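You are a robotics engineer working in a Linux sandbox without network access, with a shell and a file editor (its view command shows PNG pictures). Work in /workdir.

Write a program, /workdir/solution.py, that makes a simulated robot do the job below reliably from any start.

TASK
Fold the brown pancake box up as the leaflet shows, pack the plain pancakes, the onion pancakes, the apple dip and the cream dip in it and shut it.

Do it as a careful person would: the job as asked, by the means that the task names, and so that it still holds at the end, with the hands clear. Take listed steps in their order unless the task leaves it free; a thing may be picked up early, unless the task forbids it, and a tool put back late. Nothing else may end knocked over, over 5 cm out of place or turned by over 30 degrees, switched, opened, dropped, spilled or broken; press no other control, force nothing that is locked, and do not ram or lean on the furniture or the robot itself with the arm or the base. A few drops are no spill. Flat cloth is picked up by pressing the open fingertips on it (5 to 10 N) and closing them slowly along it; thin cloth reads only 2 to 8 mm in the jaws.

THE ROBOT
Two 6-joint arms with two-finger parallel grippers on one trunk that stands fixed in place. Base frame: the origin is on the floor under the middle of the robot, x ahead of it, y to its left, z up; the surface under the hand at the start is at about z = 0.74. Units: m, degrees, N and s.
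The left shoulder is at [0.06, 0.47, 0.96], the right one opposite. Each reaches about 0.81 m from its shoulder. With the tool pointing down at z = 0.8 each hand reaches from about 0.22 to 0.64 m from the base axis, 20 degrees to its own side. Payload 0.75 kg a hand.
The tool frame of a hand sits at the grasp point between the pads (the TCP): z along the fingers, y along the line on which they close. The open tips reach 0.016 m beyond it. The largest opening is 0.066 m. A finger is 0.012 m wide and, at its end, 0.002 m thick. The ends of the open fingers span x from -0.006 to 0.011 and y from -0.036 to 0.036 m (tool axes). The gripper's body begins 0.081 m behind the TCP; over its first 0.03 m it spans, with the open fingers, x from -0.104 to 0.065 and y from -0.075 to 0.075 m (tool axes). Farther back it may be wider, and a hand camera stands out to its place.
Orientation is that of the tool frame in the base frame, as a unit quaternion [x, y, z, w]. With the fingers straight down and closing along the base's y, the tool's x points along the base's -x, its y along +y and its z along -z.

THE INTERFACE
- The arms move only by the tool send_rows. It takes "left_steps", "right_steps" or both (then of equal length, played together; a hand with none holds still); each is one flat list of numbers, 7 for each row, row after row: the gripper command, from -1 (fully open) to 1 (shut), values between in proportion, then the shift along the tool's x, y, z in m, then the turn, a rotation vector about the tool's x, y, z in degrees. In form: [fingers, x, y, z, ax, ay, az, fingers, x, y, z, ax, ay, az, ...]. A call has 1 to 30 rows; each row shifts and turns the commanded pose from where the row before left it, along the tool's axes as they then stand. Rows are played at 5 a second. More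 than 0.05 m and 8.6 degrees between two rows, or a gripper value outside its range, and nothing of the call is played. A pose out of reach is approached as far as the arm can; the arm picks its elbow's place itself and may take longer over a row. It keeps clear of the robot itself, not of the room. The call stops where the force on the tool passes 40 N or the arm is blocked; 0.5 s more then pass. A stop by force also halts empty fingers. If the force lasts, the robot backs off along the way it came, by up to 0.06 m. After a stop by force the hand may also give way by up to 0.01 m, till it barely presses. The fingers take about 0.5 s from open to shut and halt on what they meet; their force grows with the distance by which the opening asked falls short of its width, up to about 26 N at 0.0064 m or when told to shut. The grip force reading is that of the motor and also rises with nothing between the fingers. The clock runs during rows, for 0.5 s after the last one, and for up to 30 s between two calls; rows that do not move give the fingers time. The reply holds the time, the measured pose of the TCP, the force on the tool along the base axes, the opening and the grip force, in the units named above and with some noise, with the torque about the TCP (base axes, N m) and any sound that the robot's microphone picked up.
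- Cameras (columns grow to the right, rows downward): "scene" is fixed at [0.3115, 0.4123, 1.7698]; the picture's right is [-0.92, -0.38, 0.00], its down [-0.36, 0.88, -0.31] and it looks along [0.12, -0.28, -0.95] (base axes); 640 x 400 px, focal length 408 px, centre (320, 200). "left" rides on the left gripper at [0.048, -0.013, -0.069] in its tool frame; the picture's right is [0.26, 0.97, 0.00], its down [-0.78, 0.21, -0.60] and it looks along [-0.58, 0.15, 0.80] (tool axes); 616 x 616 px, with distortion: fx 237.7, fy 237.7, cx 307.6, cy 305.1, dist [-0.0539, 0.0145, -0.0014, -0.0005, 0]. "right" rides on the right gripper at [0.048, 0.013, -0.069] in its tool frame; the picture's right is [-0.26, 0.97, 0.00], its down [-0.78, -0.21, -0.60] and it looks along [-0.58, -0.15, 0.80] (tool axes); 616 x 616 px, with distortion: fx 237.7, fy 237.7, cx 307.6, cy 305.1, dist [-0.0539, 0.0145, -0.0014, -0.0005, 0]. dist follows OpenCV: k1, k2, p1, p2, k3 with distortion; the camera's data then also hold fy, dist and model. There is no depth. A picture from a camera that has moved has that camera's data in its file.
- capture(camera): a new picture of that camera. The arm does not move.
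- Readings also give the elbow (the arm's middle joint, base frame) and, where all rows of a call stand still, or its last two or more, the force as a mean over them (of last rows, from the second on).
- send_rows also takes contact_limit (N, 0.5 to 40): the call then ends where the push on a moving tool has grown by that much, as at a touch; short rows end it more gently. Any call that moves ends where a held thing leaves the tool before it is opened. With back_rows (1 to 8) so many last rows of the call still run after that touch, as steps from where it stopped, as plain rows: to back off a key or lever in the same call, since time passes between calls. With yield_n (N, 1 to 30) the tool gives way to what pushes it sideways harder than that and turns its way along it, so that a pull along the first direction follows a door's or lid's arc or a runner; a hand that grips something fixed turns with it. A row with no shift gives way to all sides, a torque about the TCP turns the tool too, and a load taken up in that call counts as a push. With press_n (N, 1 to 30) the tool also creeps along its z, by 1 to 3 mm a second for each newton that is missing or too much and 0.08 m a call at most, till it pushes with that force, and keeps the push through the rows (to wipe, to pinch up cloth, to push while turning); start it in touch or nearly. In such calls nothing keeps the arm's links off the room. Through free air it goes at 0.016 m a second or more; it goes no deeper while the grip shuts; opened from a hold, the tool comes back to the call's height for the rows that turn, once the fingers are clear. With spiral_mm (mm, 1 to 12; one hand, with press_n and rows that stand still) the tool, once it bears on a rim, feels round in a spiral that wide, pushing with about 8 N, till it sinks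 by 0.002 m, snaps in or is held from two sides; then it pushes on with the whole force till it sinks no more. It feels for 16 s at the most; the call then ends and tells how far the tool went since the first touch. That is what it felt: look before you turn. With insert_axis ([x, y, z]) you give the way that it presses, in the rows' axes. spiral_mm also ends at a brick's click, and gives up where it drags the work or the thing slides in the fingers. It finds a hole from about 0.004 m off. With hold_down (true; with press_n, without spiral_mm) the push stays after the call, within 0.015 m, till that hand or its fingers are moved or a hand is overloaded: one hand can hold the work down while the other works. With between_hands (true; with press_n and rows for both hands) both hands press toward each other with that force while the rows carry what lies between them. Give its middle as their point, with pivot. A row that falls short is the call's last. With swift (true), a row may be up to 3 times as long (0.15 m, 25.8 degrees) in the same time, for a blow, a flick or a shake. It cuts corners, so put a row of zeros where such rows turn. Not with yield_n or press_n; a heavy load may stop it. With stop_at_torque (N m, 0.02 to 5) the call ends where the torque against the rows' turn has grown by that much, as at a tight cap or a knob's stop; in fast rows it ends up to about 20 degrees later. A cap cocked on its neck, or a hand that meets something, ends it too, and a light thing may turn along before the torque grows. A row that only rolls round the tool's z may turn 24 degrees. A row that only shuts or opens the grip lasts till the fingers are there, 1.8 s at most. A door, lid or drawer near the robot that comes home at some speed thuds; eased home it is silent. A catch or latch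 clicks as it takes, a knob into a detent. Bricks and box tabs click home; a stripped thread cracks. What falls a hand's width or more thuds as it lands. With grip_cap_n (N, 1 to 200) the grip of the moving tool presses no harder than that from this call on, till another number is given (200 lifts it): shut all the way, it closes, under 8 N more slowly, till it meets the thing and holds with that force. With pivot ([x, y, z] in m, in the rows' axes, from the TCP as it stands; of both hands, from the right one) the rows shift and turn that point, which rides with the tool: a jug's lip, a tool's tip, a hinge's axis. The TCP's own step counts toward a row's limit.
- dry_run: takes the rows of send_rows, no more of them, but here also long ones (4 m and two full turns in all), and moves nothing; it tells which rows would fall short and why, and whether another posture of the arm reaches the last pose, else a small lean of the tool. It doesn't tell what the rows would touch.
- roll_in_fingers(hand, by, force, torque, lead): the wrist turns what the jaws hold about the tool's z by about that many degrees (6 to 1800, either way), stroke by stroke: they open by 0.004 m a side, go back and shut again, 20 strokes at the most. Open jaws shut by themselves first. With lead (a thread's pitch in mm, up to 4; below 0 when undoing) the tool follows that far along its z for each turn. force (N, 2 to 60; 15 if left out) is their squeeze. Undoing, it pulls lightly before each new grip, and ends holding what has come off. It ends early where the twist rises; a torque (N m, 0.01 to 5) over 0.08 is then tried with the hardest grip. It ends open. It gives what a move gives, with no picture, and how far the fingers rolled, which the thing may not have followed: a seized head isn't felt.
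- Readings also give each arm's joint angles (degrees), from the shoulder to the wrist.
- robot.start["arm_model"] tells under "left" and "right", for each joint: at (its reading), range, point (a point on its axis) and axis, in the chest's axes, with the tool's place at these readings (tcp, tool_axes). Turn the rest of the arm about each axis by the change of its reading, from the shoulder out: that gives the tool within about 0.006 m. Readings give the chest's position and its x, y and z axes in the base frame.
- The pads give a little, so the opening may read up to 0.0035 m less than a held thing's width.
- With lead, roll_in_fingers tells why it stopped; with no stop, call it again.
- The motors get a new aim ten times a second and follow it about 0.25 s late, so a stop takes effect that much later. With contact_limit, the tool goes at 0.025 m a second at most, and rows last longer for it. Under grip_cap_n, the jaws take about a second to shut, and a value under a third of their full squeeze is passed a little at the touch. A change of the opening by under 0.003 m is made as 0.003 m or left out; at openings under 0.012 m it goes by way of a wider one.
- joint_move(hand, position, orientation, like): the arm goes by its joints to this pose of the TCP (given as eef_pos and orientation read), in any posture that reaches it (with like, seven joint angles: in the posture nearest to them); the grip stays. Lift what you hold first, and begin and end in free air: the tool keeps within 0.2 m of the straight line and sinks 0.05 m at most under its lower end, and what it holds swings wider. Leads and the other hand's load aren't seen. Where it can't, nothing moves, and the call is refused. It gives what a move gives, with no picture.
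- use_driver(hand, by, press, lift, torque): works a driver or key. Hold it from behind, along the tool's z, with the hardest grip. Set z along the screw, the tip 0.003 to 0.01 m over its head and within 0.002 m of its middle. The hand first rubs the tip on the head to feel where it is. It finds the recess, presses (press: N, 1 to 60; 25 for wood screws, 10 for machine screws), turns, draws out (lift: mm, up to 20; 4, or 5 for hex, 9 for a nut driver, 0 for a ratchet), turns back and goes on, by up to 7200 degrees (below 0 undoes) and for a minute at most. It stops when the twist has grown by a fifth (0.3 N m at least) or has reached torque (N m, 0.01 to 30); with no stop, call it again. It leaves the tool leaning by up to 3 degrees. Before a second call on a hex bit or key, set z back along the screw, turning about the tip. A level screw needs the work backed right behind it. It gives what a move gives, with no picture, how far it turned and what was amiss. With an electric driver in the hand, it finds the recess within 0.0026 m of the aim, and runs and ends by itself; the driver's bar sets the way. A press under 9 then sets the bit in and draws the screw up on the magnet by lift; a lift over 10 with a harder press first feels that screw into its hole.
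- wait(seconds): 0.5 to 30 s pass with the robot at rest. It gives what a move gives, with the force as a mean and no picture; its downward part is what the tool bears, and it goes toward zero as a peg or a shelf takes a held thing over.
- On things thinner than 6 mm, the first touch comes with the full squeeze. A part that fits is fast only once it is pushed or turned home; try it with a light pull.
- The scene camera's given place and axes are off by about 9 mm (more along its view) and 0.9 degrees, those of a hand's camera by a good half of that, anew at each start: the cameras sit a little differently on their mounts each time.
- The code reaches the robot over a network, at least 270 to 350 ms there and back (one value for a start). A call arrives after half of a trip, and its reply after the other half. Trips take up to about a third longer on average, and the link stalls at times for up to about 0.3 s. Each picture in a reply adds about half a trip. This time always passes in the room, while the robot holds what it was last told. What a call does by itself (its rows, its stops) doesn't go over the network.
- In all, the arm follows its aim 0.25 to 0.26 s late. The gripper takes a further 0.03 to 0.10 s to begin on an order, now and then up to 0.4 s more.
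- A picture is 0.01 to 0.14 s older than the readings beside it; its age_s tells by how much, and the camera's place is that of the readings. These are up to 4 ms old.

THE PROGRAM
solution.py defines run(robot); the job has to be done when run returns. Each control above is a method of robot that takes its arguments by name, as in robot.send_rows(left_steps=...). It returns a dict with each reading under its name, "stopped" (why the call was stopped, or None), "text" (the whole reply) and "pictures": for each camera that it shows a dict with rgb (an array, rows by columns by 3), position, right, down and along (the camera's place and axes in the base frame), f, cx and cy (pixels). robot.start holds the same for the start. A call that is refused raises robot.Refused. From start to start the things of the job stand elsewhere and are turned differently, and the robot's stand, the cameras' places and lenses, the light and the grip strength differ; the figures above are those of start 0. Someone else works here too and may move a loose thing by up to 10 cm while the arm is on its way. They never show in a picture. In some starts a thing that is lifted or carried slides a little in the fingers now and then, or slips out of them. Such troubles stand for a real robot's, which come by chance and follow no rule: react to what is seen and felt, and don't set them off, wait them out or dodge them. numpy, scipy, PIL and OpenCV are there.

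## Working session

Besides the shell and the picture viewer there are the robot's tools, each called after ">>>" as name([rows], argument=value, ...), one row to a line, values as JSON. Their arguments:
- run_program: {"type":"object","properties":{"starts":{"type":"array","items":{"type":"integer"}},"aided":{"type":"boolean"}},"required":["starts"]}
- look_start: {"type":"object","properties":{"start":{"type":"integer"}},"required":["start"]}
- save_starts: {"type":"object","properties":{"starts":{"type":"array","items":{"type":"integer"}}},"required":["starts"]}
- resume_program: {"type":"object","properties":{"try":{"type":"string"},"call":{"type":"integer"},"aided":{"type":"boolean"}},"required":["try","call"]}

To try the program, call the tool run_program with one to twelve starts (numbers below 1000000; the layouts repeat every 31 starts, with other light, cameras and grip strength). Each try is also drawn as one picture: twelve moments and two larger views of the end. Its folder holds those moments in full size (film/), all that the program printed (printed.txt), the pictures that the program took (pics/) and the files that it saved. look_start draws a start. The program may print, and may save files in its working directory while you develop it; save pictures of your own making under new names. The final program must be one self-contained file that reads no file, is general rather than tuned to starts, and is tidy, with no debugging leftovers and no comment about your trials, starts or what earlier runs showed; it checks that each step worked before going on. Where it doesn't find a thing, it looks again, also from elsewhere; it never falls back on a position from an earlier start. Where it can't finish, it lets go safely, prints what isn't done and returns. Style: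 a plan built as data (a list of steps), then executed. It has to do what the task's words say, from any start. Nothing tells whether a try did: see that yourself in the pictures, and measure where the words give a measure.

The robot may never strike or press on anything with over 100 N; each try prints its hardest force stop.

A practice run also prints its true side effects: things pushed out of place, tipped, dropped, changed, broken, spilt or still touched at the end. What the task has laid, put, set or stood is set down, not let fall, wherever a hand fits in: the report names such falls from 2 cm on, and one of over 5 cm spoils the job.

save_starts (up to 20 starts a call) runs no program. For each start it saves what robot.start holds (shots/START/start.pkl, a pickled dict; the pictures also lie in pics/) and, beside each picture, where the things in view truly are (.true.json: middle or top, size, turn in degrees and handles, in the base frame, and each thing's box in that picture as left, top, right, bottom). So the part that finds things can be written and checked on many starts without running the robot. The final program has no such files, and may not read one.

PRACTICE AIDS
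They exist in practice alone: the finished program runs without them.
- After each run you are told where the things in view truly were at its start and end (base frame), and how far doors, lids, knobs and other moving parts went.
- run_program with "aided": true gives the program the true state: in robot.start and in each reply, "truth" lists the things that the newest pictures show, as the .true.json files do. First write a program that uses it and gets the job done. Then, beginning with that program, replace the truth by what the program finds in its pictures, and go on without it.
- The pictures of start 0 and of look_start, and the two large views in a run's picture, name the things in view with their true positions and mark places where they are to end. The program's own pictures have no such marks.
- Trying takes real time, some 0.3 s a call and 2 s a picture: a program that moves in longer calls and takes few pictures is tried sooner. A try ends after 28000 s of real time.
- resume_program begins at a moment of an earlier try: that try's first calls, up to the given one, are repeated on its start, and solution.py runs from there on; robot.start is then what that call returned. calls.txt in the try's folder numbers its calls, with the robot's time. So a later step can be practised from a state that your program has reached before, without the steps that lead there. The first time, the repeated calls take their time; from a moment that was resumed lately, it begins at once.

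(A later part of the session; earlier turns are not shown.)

View /workdir/pics/m1.png

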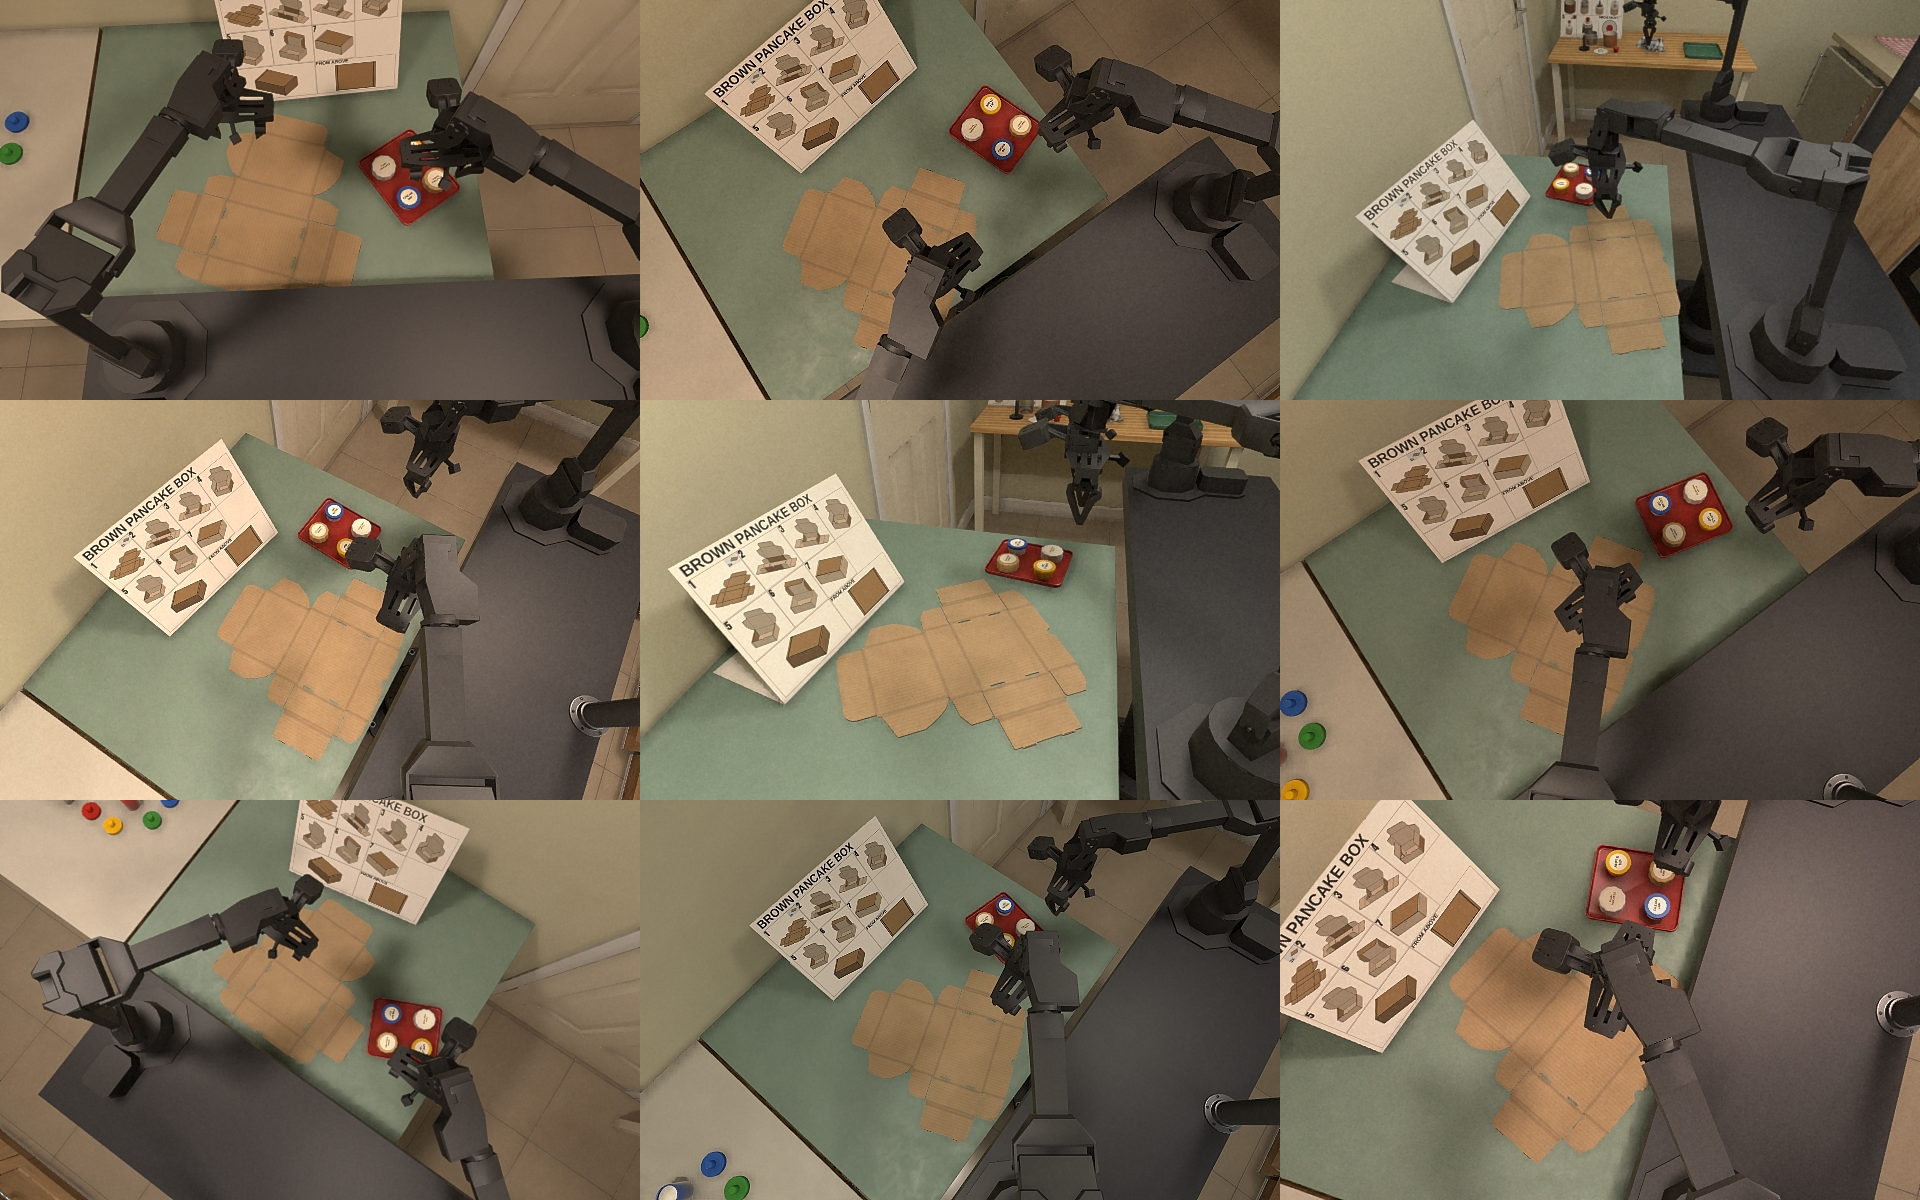

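```bash
mkdir -p /workdir/dev && cd /workdir && cat > dev/lib0.py <<'E'
import numpy as np, cv2, pickle
from scipy.spatial.transform import Rotation as Rot
np.set_printoptions(precision=4,suppress=True,linewidth=200)
def unit(v): v=np.asarray(v,float); return v/np.linalg.norm(v)
def frame(z,y):
    z=unit(z); y=np.asarray(y,float); y=unit(y-z*(y@z)); return np.column_stack([np.cross(y,z),y,z])
class Bot:
    def __init__(s,robot):
        s.r=robot; s.last=robot.start; s.cmd={}; s.g={'left':-1,'right':-1}
        for h in ('left','right'): s.cmd[h]=s.meas(h)
    def meas(s,h):
        return np.array(s.last[h+'_eef_pos'],float),Rot.from_quat(s.last[h+'_orientation']).as_matrix()
    def rows(s,h,p,R,g,step=0.03,turn=8,n=None):
        p0,R0=s.cmd[h]; p=np.array(p,float)
        rv=Rot.from_matrix(R0.T@R).as_rotvec(degrees=True)
        n=n or max(1,int(np.ceil(max(np.linalg.norm(p-p0)/step,np.linalg.norm(rv)/turn))))
        out=[];Rc=R0
        for i in range(n):
            out.append([g,*(Rc.T@(p-p0)/n),*(rv/n)]); Rc=Rc@Rot.from_rotvec(rv/n,degrees=True).as_matrix()
        s.cmd[h]=(p,R); s.g[h]=g
        return out
    def go(s,h,p,R=None,g=None,step=0.03,hold=0,**kw):
        R=s.cmd[h][1] if R is None else R; g=s.g[h] if g is None else g
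        rows=s.rows(h,p,R,g,step)+[[g,0,0,0,0,0,0]]*hold
        for i in range(0,len(rows),30):
            s.last=s.r.send_rows(**{h+'_steps':[float(x) for r in rows[i:i+30] for x in r]},**kw)
            if s.last['stopped']: break
        s.rep(h)
        return s.last
    def rep(s,h):
        p,R=s.meas(h); pc,Rc=s.cmd[h]
        print(f"t={s.last['clock']:.1f} {h} cmd {pc} err {((p-pc)*1000).round(1)} rot {Rot.from_matrix(R@Rc.T).as_rotvec(degrees=True).round(1)} F {s.last[h+'_force']} op {s.last[h+'_opening']} stop {s.last['stopped']}")
E
cat dev/lib0.py > solution.py; cat >> solution.py <<'E'
def run(robot):
    b=Bot(robot)
    D=frame([0,0,-1],[0,1,0])
    print(robot.start.keys())
    r=b.go('left',[0.33,0.255,0.95],D); print(r['text']); print(r.keys(), r['pictures'].keys())
    b.go('left',[0.33,0.255,0.95],D)
    b.go('left',[0.33,0.255,0.95],D,hold=5)
    r=robot.capture(camera='left'); print(r['text']); print(r.get('truth'))
    print(robot.dry_run(left_steps=[-1,0,0,0.1,0,0,0,-1,-0.6,0,0,0,0,0]))
    b.go('left',[0.33,0.255,0.85],D,g=1)
    robot.capture(camera='left')
    b.go('left',[0.33,0.255,0.79],D)
    r=b.go('left',[0.33,0.255,0.73],D,contact_limit=4,step=0.004); print(r['text'])
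    robot.capture(camera='left'); robot.capture(camera='scene')
    b.go('left',[0.33,0.255,0.73],D,hold=3)
    b.go('left',[0.33,0.255,0.83],D)
    b.go('left',[0.33,0.255,0.83],D,hold=3)
    b.go('left',[0.33,0.45,1.0],D,g=-1)
    robot.capture(camera='scene')
    b.go('right',[0.35,0.0,0.9],frame([0.3,0.6,-0.7],[-1,0.5,0]))
    robot.capture(camera='scene');robot.capture(camera='right')
E
```

```text
(no output)
```

>>> run_program(starts=[2], aided=true)

```text
start 2: the program ran to its end; ended at 25 s after 19 calls; force stops 0; side effects: none; picture: runs/002_start2/film.png
truly, at the start (base frame, m): brown pancake box middle [0.328, 0.255, 0.741], turned -89.0 degrees; plain pancakes middle [0.412, -0.047, 0.757], turned -22.0 degrees; brown pancake box inside top [0.332, 0.255, 0.743], turned -89.0 degrees; onion pancakes middle [0.453, -0.167, 0.757], turned -22.0 degrees; apple dip middle [0.488, -0.077, 0.757], turned -22.0 degrees; cream dip middle [0.377, -0.136, 0.757], turned -22.0 degrees; brown pancake box back wall middle [0.429, 0.256, 0.741], turned to -0.0 degrees (shut 90.0, open 0.0); brown pancake box lid middle [0.527, 0.257, 0.741], turned to 0.0 degrees (shut 90.0, open 0.0); brown pancake box left back ear middle [0.426, 0.387, 0.741], turned to 0.0 degrees (shut 90.0, open 0.0); brown pancake box right inner wall middle [0.33, 0.051, 0.741], turned to 0.0 degrees (shut 90.0, open 0.0); brown pancake box left lid wing middle [0.528, 0.373, 0.741], turned to 0.0 degrees (shut 90.0, open 0.0); brown pancake box right back ear middle [0.429, 0.125, 0.741], turned to 0.0 degrees (shut 90.0, open 0.0); brown pancake box left outer wall middle [0.326, 0.39, 0.741], turned to 0.0 degrees (shut 90.0, open 0.0); brown pancake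 box right wall top middle [0.33, 0.085, 0.741], turned to 0.0 degrees (shut 90.0, open 0.0); brown pancake box right lid wing middle [0.531, 0.142, 0.741], turned to 0.0 degrees (shut 90.0, open 0.0); small red tray middle [0.433, -0.107, 0.746], turned -22.0 degrees
truly, at the end (base frame, m): brown pancake box middle [0.328, 0.255, 0.741], turned -89.0 degrees; plain pancakes middle [0.412, -0.047, 0.757], turned -22.0 degrees; brown pancake box inside top [0.332, 0.255, 0.743], turned -89.0 degrees; onion pancakes middle [0.453, -0.167, 0.757], turned -22.0 degrees; apple dip middle [0.488, -0.077, 0.757], turned -22.0 degrees; cream dip middle [0.377, -0.136, 0.757], turned -22.0 degrees; brown pancake box right inner wall middle [0.331, 0.05, 0.742], turned to -0.0 degrees (shut 90.0, open 0.0); brown pancake box right wall top middle [0.33, 0.085, 0.742], turned to -0.0 degrees (shut 90.0, open 0.0); brown pancake box right outer wall middle [0.33, 0.12, 0.742], turned to 0.0 degrees (shut 90.0, open 0.0); small red tray middle [0.433, -0.107, 0.746], turned -22.0 degrees; brown pancake box right back ear middle [0.429, 0.125, 0.742], turned to 0.0 degrees (shut 90.0, open 0.0); brown pancake box right front ear middle [0.231, 0.122, 0.742], turned to 0.0 degrees (shut 90.0, open 0.0); brown pancake box left inner wall middle [0.326, 0.459, 0.742], turned to -0.0 degrees (shut 90.0, open 0.0); brown pancake box left wall top middle [0.326, 0.425, 0.742], turned to -0.0 degrees (shut 90.0, open 0.0); brown pancake box right lid wing middle [0.531, 0.142, 0.742], turned to 0.0 degrees (shut 90.0, open 0.0); brown pancake box left outer wall middle [0.327, 0.39, 0.742], turned to 0.0 degrees (shut 90.0, open 0.0)
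truly, parts that move: brown pancake box back wall turns from 90 (shut) to 0 (open) degrees: -0 at the start, -0 to -0 on the way, 0 at the end; brown pancake box lid turns from 90 (shut) to 0 (open) degrees: 0 at the start, 0 to 0 on the way, 0 at the end; brown pancake box left back ear turns from 90 (shut) to 0 (open) degrees: 0 at the start, 0 to 0 on the way, 0 at the end; brown pancake box right inner wall turns from 90 (shut) to 0 (open) degrees: 0 at the start, 0 to 0 on the way, -0 at the end; brown pancake box left lid wing turns from 90 (shut) to 0 (open) degrees: 0 at the start, 0 to 0 on the way, 0 at the end; brown pancake box right back ear turns from 90 (shut) to 0 (open) degrees: 0 at the start, 0 to 0 on the way, 0 at the end; brown pancake box left outer wall turns from 90 (shut) to 0 (open) degrees: 0 at the start, 0 to 0 on the way, 0 at the end; brown pancake box right wall top turns from 90 (shut) to 0 (open) degrees: 0 at the start, 0 to 0 on the way, -0 at the end
 'pivot': [0.225, 0.354, 0.741], 'now': -0.0, 'shut_open': [90.0, 0.0]}, {'name': 'brown pancake box left back ear', 'centre': [0.426, 0.387, 0.741], 'handles': [[0.421, 0.413, 0.741]], 'moves': 'turns', 'axis': [1.0, 0.01, 0.0], 'pivot': [0.428, 0.356, 0.741], 'now': 0.0, 'shut_open': [90.0, 0.0]}, {'name': 'brown pancake box left wall top', 'centre': [0.326, 0.425, 0.741], 'moves': 'turns', 'axis': [1.0, 0.01, 0.0], 'pivot': [0.326, 0.421, 0.741], 'now': 0.0, 'shut_open': [90.0, 0.0]}], 'pictures': {}}
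t=7.0 left cmd [0.33  0.255 0.85 ] err [ 2.4 -1.6  4.6] rot [-0.5 -0.8  0.2] F [1.6, -1.8, 4.5] op 0.0 stop None
t=8.8 left cmd [0.33  0.255 0.79 ] err [ 4.2 -2.9  5.4] rot [-0.2 -0.5  0.2] F [1.5, -0.6, 3.4] op 0.0 stop None
t=11.9 left cmd [0.33  0.255 0.73 ] err [ 4.2 -2.7 29. ] rot [-0.3 -0.6  0.2] F [2.4, -3.0, 0.2] op 0.0 stop stopped in row 11 (left hand): the force on the tool changed by as much as was asked; the commanded pose now lies on the row's line, as far along as the tool got
clock: 11.9
left_eef_pos: [0.3342, 0.2523, 0.759]
left_orientation: [-0.002, 1.0, -0.003, 0.005]
left_force: [2.4, -3.0, 0.2]
left_moment: [0.06, 0.08, -0.08]
left_opening: 0.0
left_grasp_force: 25.9
left_joint angles: [38.5, 24.8, 0.0, 121.2, -0.2, 33.4, 38.9]
left_elbow: [0.2011, 0.3578, 1.207]
right_eef_pos: [0.2831, -0.0528, 1.0234]
right_orientation: [-0.002, 1.0, -0.007, -0.004]
right_force: [1.9, 2.6, 1.3]
right_moment: [-0.21, 0.04, -0.01]
right_opening: 0.0659
right_grasp_force: 0.0
right_joint angles: [61.8, 24.1, 0.0, 63.3, 0.1, 93.6, 61.6]
right_elbow: [0.1438, -0.3139, 1.2102]
left joints allow a turn about the tool's z of: [210.0, -130.0]
chest position: [0.0, 0.0, 0.96]
chest axes: [[1.0, 0.0, 0.0001], [0.0, 1.0, 0.0], [-0.0001, 0.0, 1.0]]
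stopped in row 11 (left hand): the force on the tool changed by as much as was asked; the commanded pose now lies on the row's line, as far along as the tool got
t=14.5 left cmd [0.33  0.255 0.73 ] err [ 4.2 -2.7 29.1] rot [-0.3 -0.6  0.2] F [1.9, -2.1, -0.3] op 0.0 stop None
t=16.1 left cmd [0.33  0.255 0.83 ] err [-1.3  1.3 20.1] rot [0.5 0.2 0.3] F [0.6, 0.1, -7.4] op 0.0 stop None
t=17.8 left cmd [0.33  0.255 0.83 ] err [-1.2  1.4 21.2] rot [0.5 0.1 0.3] F [1.2, -1.3, -6.7] op 0.0 stop None
t=20.4 left cmd [0.33 0.45 1.  ] err [-0.9  0.6 21. ] rot [-0.3  0.3  0.3] F [0.9, 0.2, -5.7] op 0.0659 stop None
t=23.8 right cmd [0.35 0.   0.9 ] err [-2.2  1.8  7.8] rot [ 0.6 -0.5  0.4] F [0.4, 0.4, 3.7] op 0.0659 stop None
```

```bash
cd /workdir; ls runs/002_start2 runs/002_start2/pics runs/002_start2/film; cut -c1-600 runs/002_start2/printed.txt | head -60; cat runs/002_start2/calls.txt | cut -c1-200
```

```text
runs/002_start2:
calls.txt
film
film.png
pics
printed.txt
solution.py

runs/002_start2/film:
00_0s.png
01_5s.png
02_5s.png
03_12s.png
04_13s.png
05_13s.png
06_18s.png
07_18s.png
08_21s.png
09_24s.png
10_24s.png
11_25s.png

runs/002_start2/pics:
000_left.json
000_left.png
000_right.json
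000_right.png
000_scene.json
000_scene.png
004_left.json
004_left.png
008_left.json
008_left.png
012_left.json
012_left.png
013_scene.json
013_scene.png
019_scene.json
019_scene.png
021_scene.json
021_scene.png
022_right.json
022_right.png
dict_keys(['stopped', 'text', 'clock', 'left_eef_pos', 'left_orientation', 'left_force', 'left_moment', 'left_opening', 'left_grasp_force', 'left_joint angles', 'left_elbow', 'right_eef_pos', 'right_orientation', 'right_force', 'right_moment', 'right_opening', 'right_grasp_force', 'right_joint angles', 'right_elbow', 'chest position', 'chest axes', 'truth', 'pictures', 'arm_model'])
t=1.5 left cmd [0.33  0.255 0.95 ] err [-0.4  0.2 -2.6] rot [0.3 0.3 0. ] F [8.4, -6.4, 0.3] op 0.0659 stop None
clock: 1.5
left_eef_pos: [0.3296, 0.2552, 0.9474]
left_orientation: [0.0, 1.0, 0.003, -0.003]
left_force: [8.4, -6.4, 0.3]
left_moment: [0.24, 0.06, -0.07]
left_opening: 0.0659
left_grasp_force: 0.0
left_joint angles: [38.5, 1.5, 0.0, 110.2, 0.0, 68.7, 38.4]
left_elbow: [0.1132, 0.4281, 1.258]
right_eef_pos: [0.283, -0.0525, 1.0234]
right_orientation: [-0.003, 1.0, -0.007, -0.004]
right_force: [4.3, 9.3, 4.8]
right_moment: [-0.26, 0.06, -0.01]
right_opening: 0.0659
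right_grasp_force: 0.1
right_joint angles: [61.9, 24.2, 0.0, 63.2, 0.1, 93.6, 61.6]
right_elbow: [0.1438, -0.314, 1.209]
left joints allow a turn about the tool's z of: [210.0, -130.0]
chest position: [0.0001, 0.0, 0.96]
chest axes: [[1.0, 0.0, 0.0], [0.0, 1.0, 0.0], [0.0, 0.0, 1.0]]
dict_keys(['stopped', 'text', 'clock', 'left_eef_pos', 'left_orientation', 'left_force', 'left_moment', 'left_opening', 'left_grasp_force', 'left_joint angles', 'left_elbow', 'right_eef_pos', 'right_orientation', 'right_force', 'right_moment', 'right_opening', 'right_grasp_force', 'right_joint angles', 'right_elbow', "left joints allow a turn about the tool's z of", 'chest position', 'chest axes', 'truth', 'pictures']) dict_keys([])
t=2.6 left cmd [0.33  0.255 0.95 ] err [-0.8  0.4 -3.1] rot [0.2 0.3 0. ] F [8.7, -7.0, 0.4] op 0.0659 stop None
t=4.6 left cmd [0.33  0.255 0.95 ] err [-0.9  0.6 -3.1] rot [0.2 0.3 0. ] F [7.3, -5.9, 0.1] op 0.0659 stop None
taken
[{'name': 'brown pancake box', 'centre': [0.328, 0.255, 0.741], 'size': [0.206, 0.138, 0.003], 'yaw': -89.0, 'tilt': 0, 'foot_top_z': [0.74, 0.743]}, {'name': 'plain pancakes', 'centre': [0.412, -0.047, 0.757], 'size': [0.057, 0.057, 0.026], 'yaw': -22.0, 'tilt': 0, 'foot_top_z': [0.744, 0.77]}, {'name': 'brown pancake box inside', 'top': [0.332, 0.255, 0.743], 'size': [0.162, 0.111], 'yaw': -89.0}, {'name': 'onion pancakes', 'centre': [0.453, -0.167, 0.757], 'size': [0.057, 0.057, 0.026], 'yaw': -22.0, 'tilt': 0, 'foot_top_z': [0.744, 0.77]}, {'name': 'apple dip', 'centre': [0.488, -0.077, 0.
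{'stopped': None, 'text': 'left hand would fall short: row 2 (row 2: the arm is stretched; short by 0.314 m and 0.0 degrees; no clear posture reaches the last pose from here)', 'left hand would fall short': 'row 2 (row 2: the arm is stretched; short by 0.314 m and 0.0 degrees; no clear posture reaches the last pose from here)', 'truth': [{'name': 'brown pancake box', 'centre': [0.328, 0.255, 0.741], 'size': [0.206, 0.138, 0.003], 'yaw': -89.0, 'tilt': 0, 'foot_top_z': [0.74, 0.743]}, {'name': 'plain pancakes', 'centre': [0.412, -0.047, 0.757], 'size': [0.057, 0.057, 0.026], 'yaw': -22.0, 'tilt
t=7.0 left cmd [0.33  0.255 0.85 ] err [ 2.4 -1.6  4.6] rot [-0.5 -0.8  0.2] F [1.6, -1.8, 4.5] op 0.0 stop None
t=8.8 left cmd [0.33  0.255 0.79 ] err [ 4.2 -2.9  5.4] rot [-0.2 -0.5  0.2] F [1.5, -0.6, 3.4] op 0.0 stop None
t=11.9 left cmd [0.33  0.255 0.73 ] err [ 4.2 -2.7 29. ] rot [-0.3 -0.6  0.2] F [2.4, -3.0, 0.2] op 0.0 stop stopped in row 11 (left hand): the force on the tool changed by as much as was asked; the commanded pose now lies on the row's line, as far along as the tool got
clock: 11.9
left_eef_pos: [0.3342, 0.2523, 0.759]
left_orientation: [-0.002, 1.0, -0.003, 0.005]
left_force: [2.4, -3.0, 0.2]
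left_moment: [0.06, 0.08, -0.08]
left_opening: 0.0
left_grasp_force: 25.9
left_joint angles: [38.5, 24.8, 0.0, 121.2, -0.2, 33.4, 38.9]
left_elbow: [0.2011, 0.3578, 1.207]
right_eef_pos: [0.2831, -0.0528, 1.0234]
right_orientation: [-0.002, 1.0, -0.007, -0.004]
right_force: [1.9, 2.6, 1.3]
right_moment: [-0.21, 0.04, -0.01]
right_opening: 0.0659
right_grasp_force: 0.0
right_joint angles: [61.8, 24.1, 0.0, 63.3, 0.1, 93.6, 61.6]
right_elbow: [0.1438, -0.3139, 1.2102]
left joints allow a turn about the tool's z of: [210.0, -130.0]
chest position: [0.0, 0.0, 0.96]
chest axes: [[1.0, 0.0, 0.0001], [0.0, 1.0, 0.0], [-0.0001, 0.0, 1.0]]
stopped in row 11 (left hand): the force on the tool changed by as much as was asked; the commanded pose now lies on the row's line, as far along as the tool got
t=14.5 left cmd [0.33  0.255 0.73 ] err [ 4.2 -2.7 29.1] rot [-0.3 -0.6  0.2] F [1.9, -2.1, -0.3] op 0.0 stop None
t=16.1 left cmd [0.33  0.255 0.83 ] err [-1.3  1.3 20.1] rot [0.5 0.2 0.3] F [0.6, 0.1, -7.4] op 0.0 stop None
t=17.8 left cmd [0.33  0.255 0.83 ] err [-1.2  1.4 21.2] rot [0.5 0.1 0.3] F [1.2, -1.3, -6.7] op 0.0 stop None
t=20.4 left cmd [0.33 0.45 1.  ] err [-0.9  0.6 21. ] rot [-0.3  0.3  0.3] F [0.9, 0.2, -5.7] op 0.0659 stop None
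t=23.8 right cmd [0.35 0.   0.9 ] err [-2.2  1.8  7.8] rot [ 0.6 -0.5  0.4] F [0.4, 0.4, 3.7] op 0.0659 stop None
1 1.5 s send_rows
2 2.6 s send_rows
3 4.6 s send_rows
4 4.9 s capture
5 5.4 s dry_run
6 7.0 s send_rows
7 7.3 s capture
8 8.8 s send_rows
9 11.9 s send_rows
10 12.2 s capture
11 12.7 s capture
12 14.5 s send_rows
13 16.1 s send_rows
14 17.8 s send_rows
15 20.4 s send_rows
16 20.8 s capture
17 23.8 s send_rows
18 24.1 s capture
19 24.6 s capture
```

View /workdir/runs/002_start2/film.png

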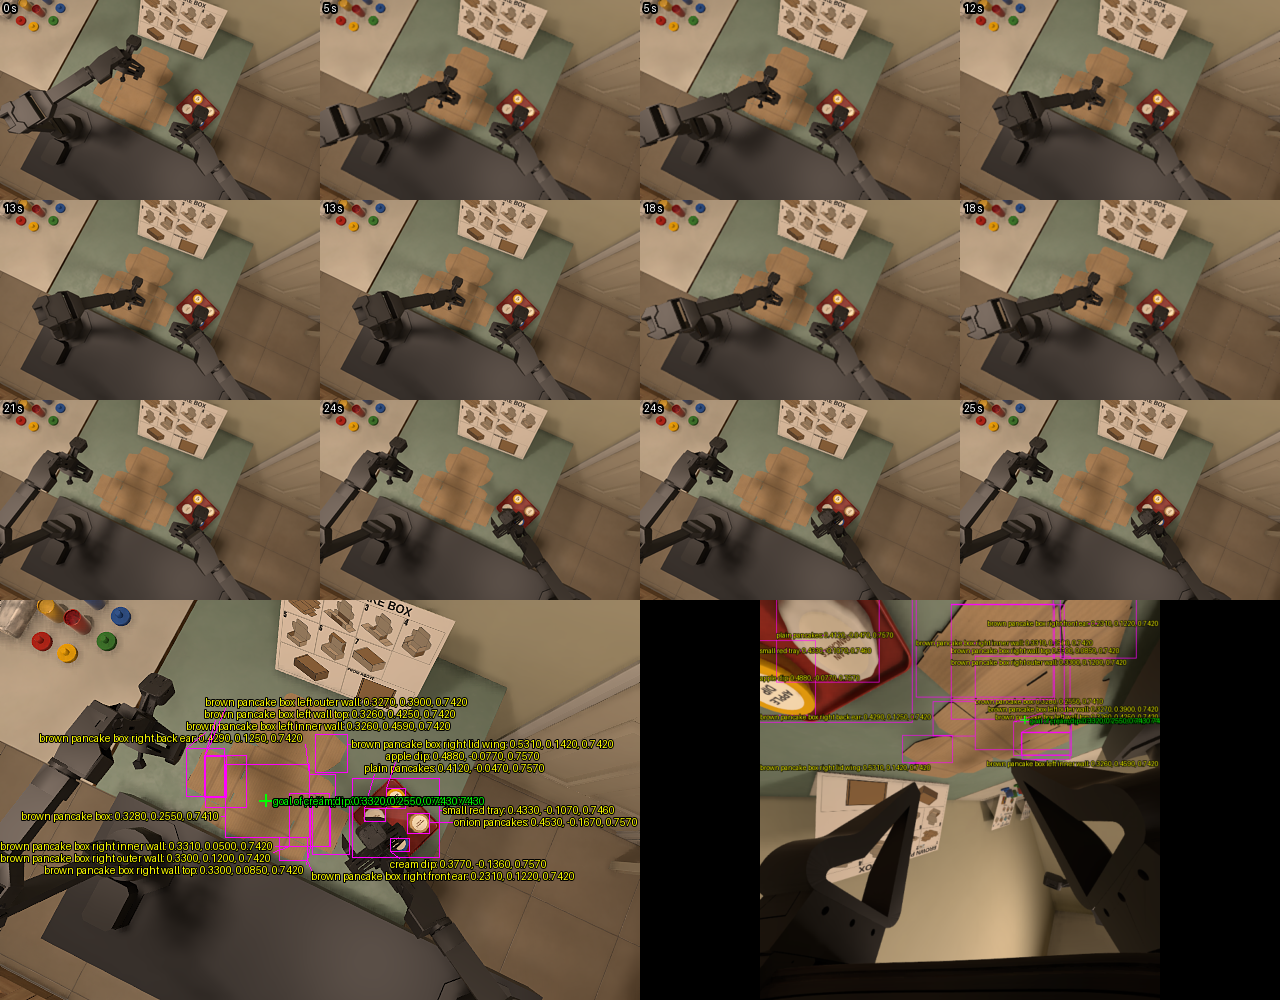

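```bash
cd /workdir; cat > dev/mont.py <<'E'
import sys,cv2,numpy as np
# mont.py out cols scale files...
out,cols,sc=sys.argv[1],int(sys.argv[2]),float(sys.argv[3]); fs=sys.argv[4:]
ims=[]
for f in fs:
    im=cv2.imread(f); im=cv2.resize(im,None,fx=sc,fy=sc,interpolation=cv2.INTER_AREA if sc<1 else cv2.INTER_CUBIC)
    cv2.putText(im,f.split('/')[-1][:-4],(4,14),0,0.5,(0,255,255),1); ims.append(im)
h=max(i.shape[0] for i in ims); w=max(i.shape[1] for i in ims); rows=-(-len(ims)//cols)
W=np.zeros((rows*h,cols*w,3),np.uint8)
for k,i in enumerate(ims): W[k//cols*h:k//cols*h+i.shape[0],k%cols*w:k%cols*w+i.shape[1]]=i
cv2.imwrite(out,W)
E
python3 dev/mont.py pics/a.png 2 1 runs/002_start2/pics/{004_left,008_left,012_left,013_scene}.png
```

```text
(no output)
```

View /workdir/pics/a.png

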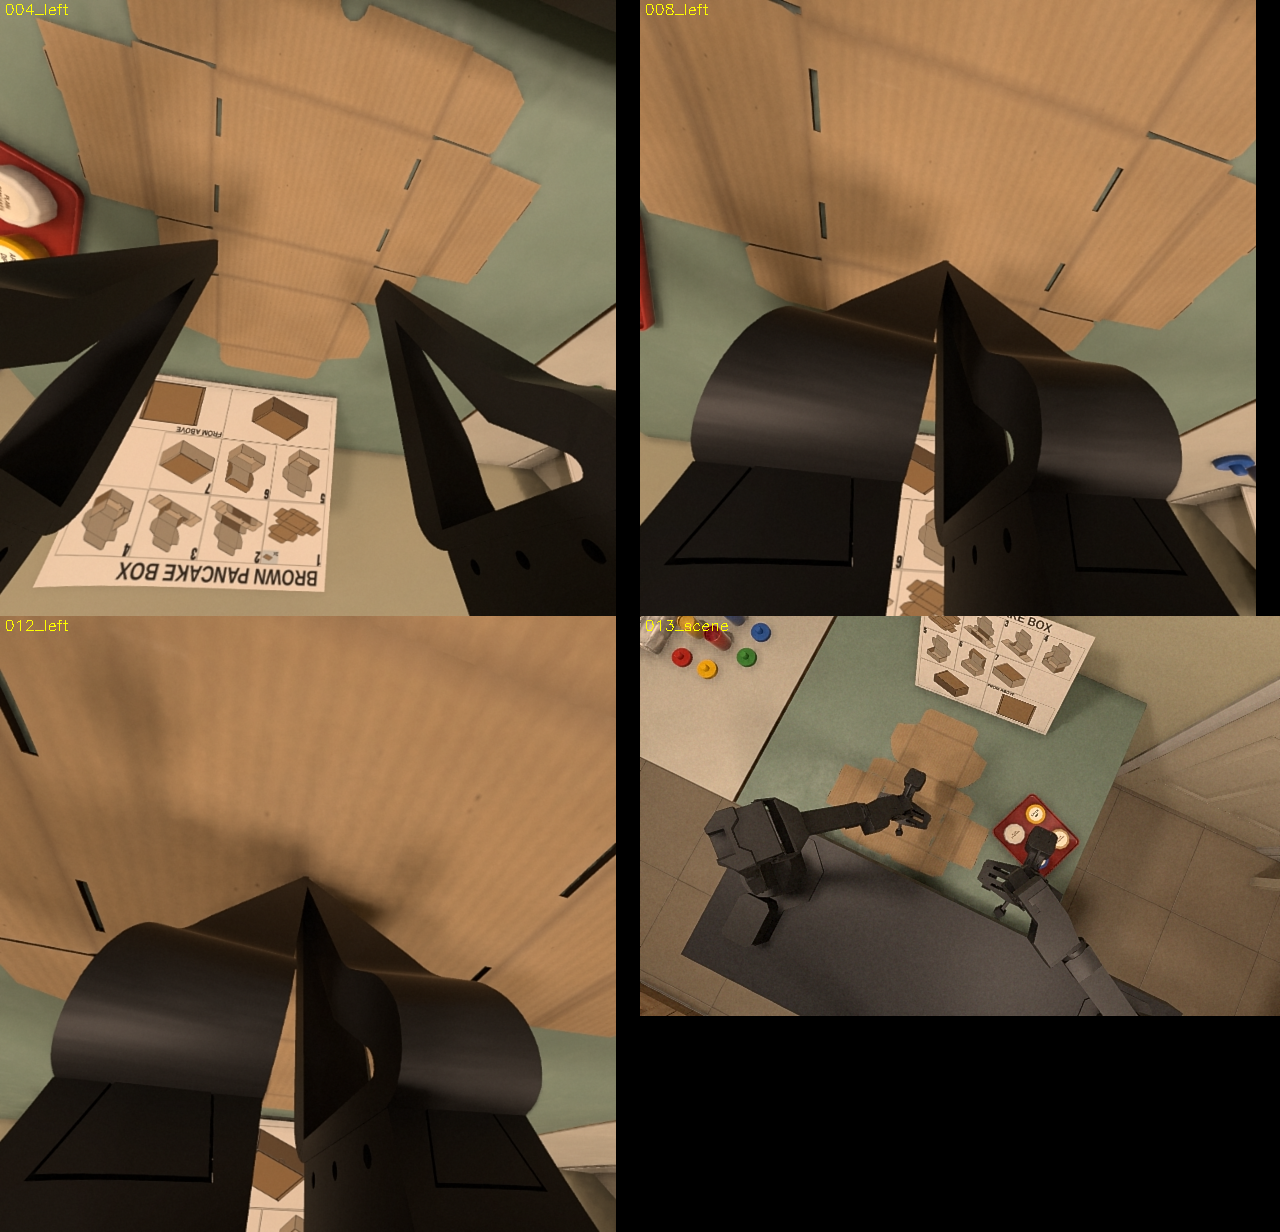

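```bash
cd /workdir && cat > dev/kin.py <<'E'
import numpy as np
from scipy.spatial.transform import Rotation as Rot
def unit(v): v=np.asarray(v,float); return v/np.linalg.norm(v)
def frame(z,y):
    z=unit(z); y=np.asarray(y,float); y=unit(y-z*(y@z)); return np.column_stack([np.cross(y,z),y,z])
def rot(axis,deg):
    return Rot.from_rotvec(unit(axis)*np.radians(deg)).as_matrix()
IDX=[0,1,3,4,5,6]
class Kin:
    def __init__(s,model,chest=(0,0,0.96)):
        s.at=np.array(model['at'])[IDX]; s.pt=np.array(model['point'])[IDX]+chest; s.ax=np.array([unit(a) for a in np.array(model['axis'])[IDX]])
        s.tcp=np.array(model['tcp'])+chest; U,_,V=np.linalg.svd(np.array(model['tool_axes']).T); s.R=U@V
        s.lim=np.array(model['range'])[IDX]
    def fk(s,q,jac=False):
        R=np.eye(3); t=np.zeros(3); A=[];P=[]
        for i in range(6):
            A.append(R@s.ax[i]); P.append(R@s.pt[i]+t)
            Ri=rot(s.ax[i],q[i]-s.at[i]); t=R@(s.pt[i]-Ri@s.pt[i])+t; R=R@Ri
        p=R@s.tcp+t
        if jac: return p,R@s.R,np.array([np.r_[np.cross(a,p-o),a] for a,o in zip(A,P)]).T
        return p,R@s.R
    def ik(s,p,R,q0):
        q=np.array(q0,float)
        for _ in range(100):
            pc,Rc,J=s.fk(q,True)
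            e=np.r_[p-pc,0.2*Rot.from_matrix(R@Rc.T).as_rotvec()]
            if np.linalg.norm(e)<1e-6: break
            J[3:]*=0.2
            dq=np.degrees(np.linalg.solve(J.T@J+1e-6*np.eye(6),J.T@e))
            q=np.clip(q+dq*min(1,15/np.abs(dq).max()),s.lim[:,0],s.lim[:,1])
        return q,np.linalg.norm(e)
E
cat > dev/log.py <<'E'
import pickle
class Logged:
    def __init__(s,robot):
        s._r=robot; s.start=robot.start; s.Refused=robot.Refused; s.log=[('start',{},s._strip(robot.start))]
    def _strip(s,r): return r
    def __getattr__(s,name):
        f=getattr(s._r,name)
        def call(**kw):
            r=f(**kw); s.log.append((name,kw,s._strip(r))); return r
        return call
    def save(s): pickle.dump(s.log,open('log.pkl','wb'))
E
cat dev/lib0.py dev/kin.py dev/log.py > solution.py; cat >> solution.py <<'E'
def run(robot):
    robot=Logged(robot)
    try: main(robot)
    finally: robot.save()
def main(robot):
    b=Bot(robot); b.rep=lambda h:None
    rng=np.random.default_rng(0)
    T={t['name']:t for t in robot.start['truth']}
    c=np.array(T['brown pancake box']['centre'])
    b.go('right',[0.3,-0.3,1.0])
    for k in range(26):
        tilt=rng.uniform(0,45); az=rng.uniform(-180,60) ; yaw=rng.uniform(-90,60)
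        R=rot([-np.sin(np.radians(az)),np.cos(np.radians(az)),0],-tilt)@rot([0,0,1],yaw)@frame([0,0,-1],[0,1,0])
        p=c+[rng.uniform(-0.05,0.15),rng.uniform(-0.1,0.15),rng.uniform(0.09,0.2)]
        b.go('left',p,R,g=-1,hold=2)
        robot.capture(camera='left')
        for j in range(3):
            b.go('left',p+rng.normal(0,0.008,3),R,hold=2)
    b.go('left',[0.3,0.55,1.0],frame([0,0,-1],[0,1,0]))
    robot.capture(camera='scene')
    for k in range(16):
        tilt=rng.uniform(25,50); az=rng.uniform(40,100) ; yaw=rng.uniform(0,120)
        R=rot([-np.sin(np.radians(az)),np.cos(np.radians(az)),0],-tilt)@rot([0,0,1],yaw)@frame([0,0,-1],[0,1,0])
        p=c+[rng.uniform(-0.05,0.05),rng.uniform(-0.2,-0.05),rng.uniform(0.09,0.2)]
        b.go('right',p,R,g=-1,hold=2)
        robot.capture(camera='right')
        for j in range(3):
            b.go('right',p+rng.normal(0,0.008,3),R,hold=2)
    print([ (i,r['stopped']) for i,(n,k,r) in enumerate(robot.log) if r.get('stopped')])
E
```

```text
(no output)
```

>>> run_program(starts=[13], aided=true)

```text
start 13: the program ran to its end; ended at 321 s after 213 calls; force stops 0; side effects: none; picture: runs/003_start13/film.png
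truly, at the start (base frame, m): brown pancake box middle [0.341, 0.166, 0.741], turned -86.0 degrees; plain pancakes middle [0.478, -0.209, 0.757], turned 86.0 degrees; brown pancake box inside top [0.345, 0.166, 0.743], turned -86.0 degrees; onion pancakes middle [0.578, -0.133, 0.757], turned 86.0 degrees; apple dip middle [0.483, -0.127, 0.757], turned 86.0 degrees; cream dip middle [0.573, -0.215, 0.757], turned 86.0 degrees; brown pancake box right front ear middle [0.251, 0.028, 0.741], turned to -0.0 degrees (shut 90.0, open 0.0); brown pancake box front wall middle [0.241, 0.159, 0.741], turned to 0.0 degrees (shut 90.0, open 0.0); brown pancake box right outer wall middle [0.35, 0.031, 0.741], turned to 0.0 degrees (shut 90.0, open 0.0); brown pancake box right wall top middle [0.352, -0.004, 0.741], turned to 0.0 degrees (shut 90.0, open 0.0); small red tray middle [0.528, -0.171, 0.746], turned 86.0 degrees; brown pancake box right inner wall middle [0.355, -0.038, 0.741], turned to 0.0 degrees (shut 90.0, open 0.0); brown pancake box right back ear middle [0.449, 0.042, 0.741], turned to 0.0 degrees (shut 90.0, open 0.0); brown pancake box back wall middle [0.441, 0.172, 0.741], turned to -0.0 degrees (shut 90.0, open 0.0); brown pancake box left front ear middle [0.233, 0.29, 0.741], turned to -0.0 degrees (shut 90.0, open 0.0); brown pancake box left outer wall middle [0.332, 0.3, 0.741], turned to 0.0 degrees (shut 90.0, open 0.0)
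truly, at the end (base frame, m): brown pancake box middle [0.341, 0.166, 0.741], turned -86.0 degrees; plain pancakes middle [0.478, -0.209, 0.757], turned 86.0 degrees; brown pancake box inside top [0.345, 0.166, 0.743], turned -86.0 degrees; onion pancakes middle [0.578, -0.133, 0.757], turned 86.0 degrees; apple dip middle [0.483, -0.127, 0.757], turned 86.0 degrees; cream dip middle [0.573, -0.215, 0.757], turned 86.0 degrees; brown pancake box right front ear middle [0.251, 0.028, 0.741], turned to -0.0 degrees (shut 90.0, open 0.0); brown pancake box right outer wall middle [0.35, 0.031, 0.741], turned to 0.0 degrees (shut 90.0, open 0.0); brown pancake box right wall top middle [0.352, -0.004, 0.741], turned to 0.0 degrees (shut 90.0, open 0.0); brown pancake box right inner wall middle [0.355, -0.038, 0.741], turned to 0.0 degrees (shut 90.0, open 0.0); brown pancake box front wall middle [0.241, 0.159, 0.741], turned to 0.0 degrees (shut 90.0, open 0.0); brown pancake box right back ear middle [0.449, 0.042, 0.741], turned to 0.0 degrees (shut 90.0, open 0.0); brown pancake box back wall middle [0.441, 0.172, 0.741], turned to -0.0 degrees (shut 90.0, open 0.0); brown pancake box left front ear middle [0.233, 0.29, 0.741], turned to -0.0 degrees (shut 90.0, open 0.0); brown pancake box left outer wall middle [0.332, 0.3, 0.741], turned to 0.0 degrees (shut 90.0, open 0.0); brown pancake box right lid wing middle [0.55, 0.064, 0.741], turned to 0.0 degrees (shut 90.0, open 0.0)
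truly, parts that move: brown pancake box right front ear turns from 90 (shut) to 0 (open) degrees: -0 at the start, -0 to -0 on the way, -0 at the end; brown pancake box front wall turns from 90 (shut) to 0 (open) degrees: 0 at the start, 0 to 0 on the way, 0 at the end; brown pancake box right outer wall turns from 90 (shut) to 0 (open) degrees: 0 at the start, 0 to 0 on the way, 0 at the end; brown pancake box right wall top turns from 90 (shut) to 0 (open) degrees: 0 at the start, 0 to 0 on the way, 0 at the end; brown pancake box right inner wall turns from 90 (shut) to 0 (open) degrees: 0 at the start, 0 to 0 on the way, 0 at the end; brown pancake box right back ear turns from 90 (shut) to 0 (open) degrees: 0 at the start, 0 to 0 on the way, 0 at the end; brown pancake box back wall turns from 90 (shut) to 0 (open) degrees: -0 at the start, -0 to -0 on the way, -0 at the end; brown pancake box left front ear turns from 90 (shut) to 0 (open) degrees: -0 at the start, -0 to -0 on the way, -0 at the end
[]
```

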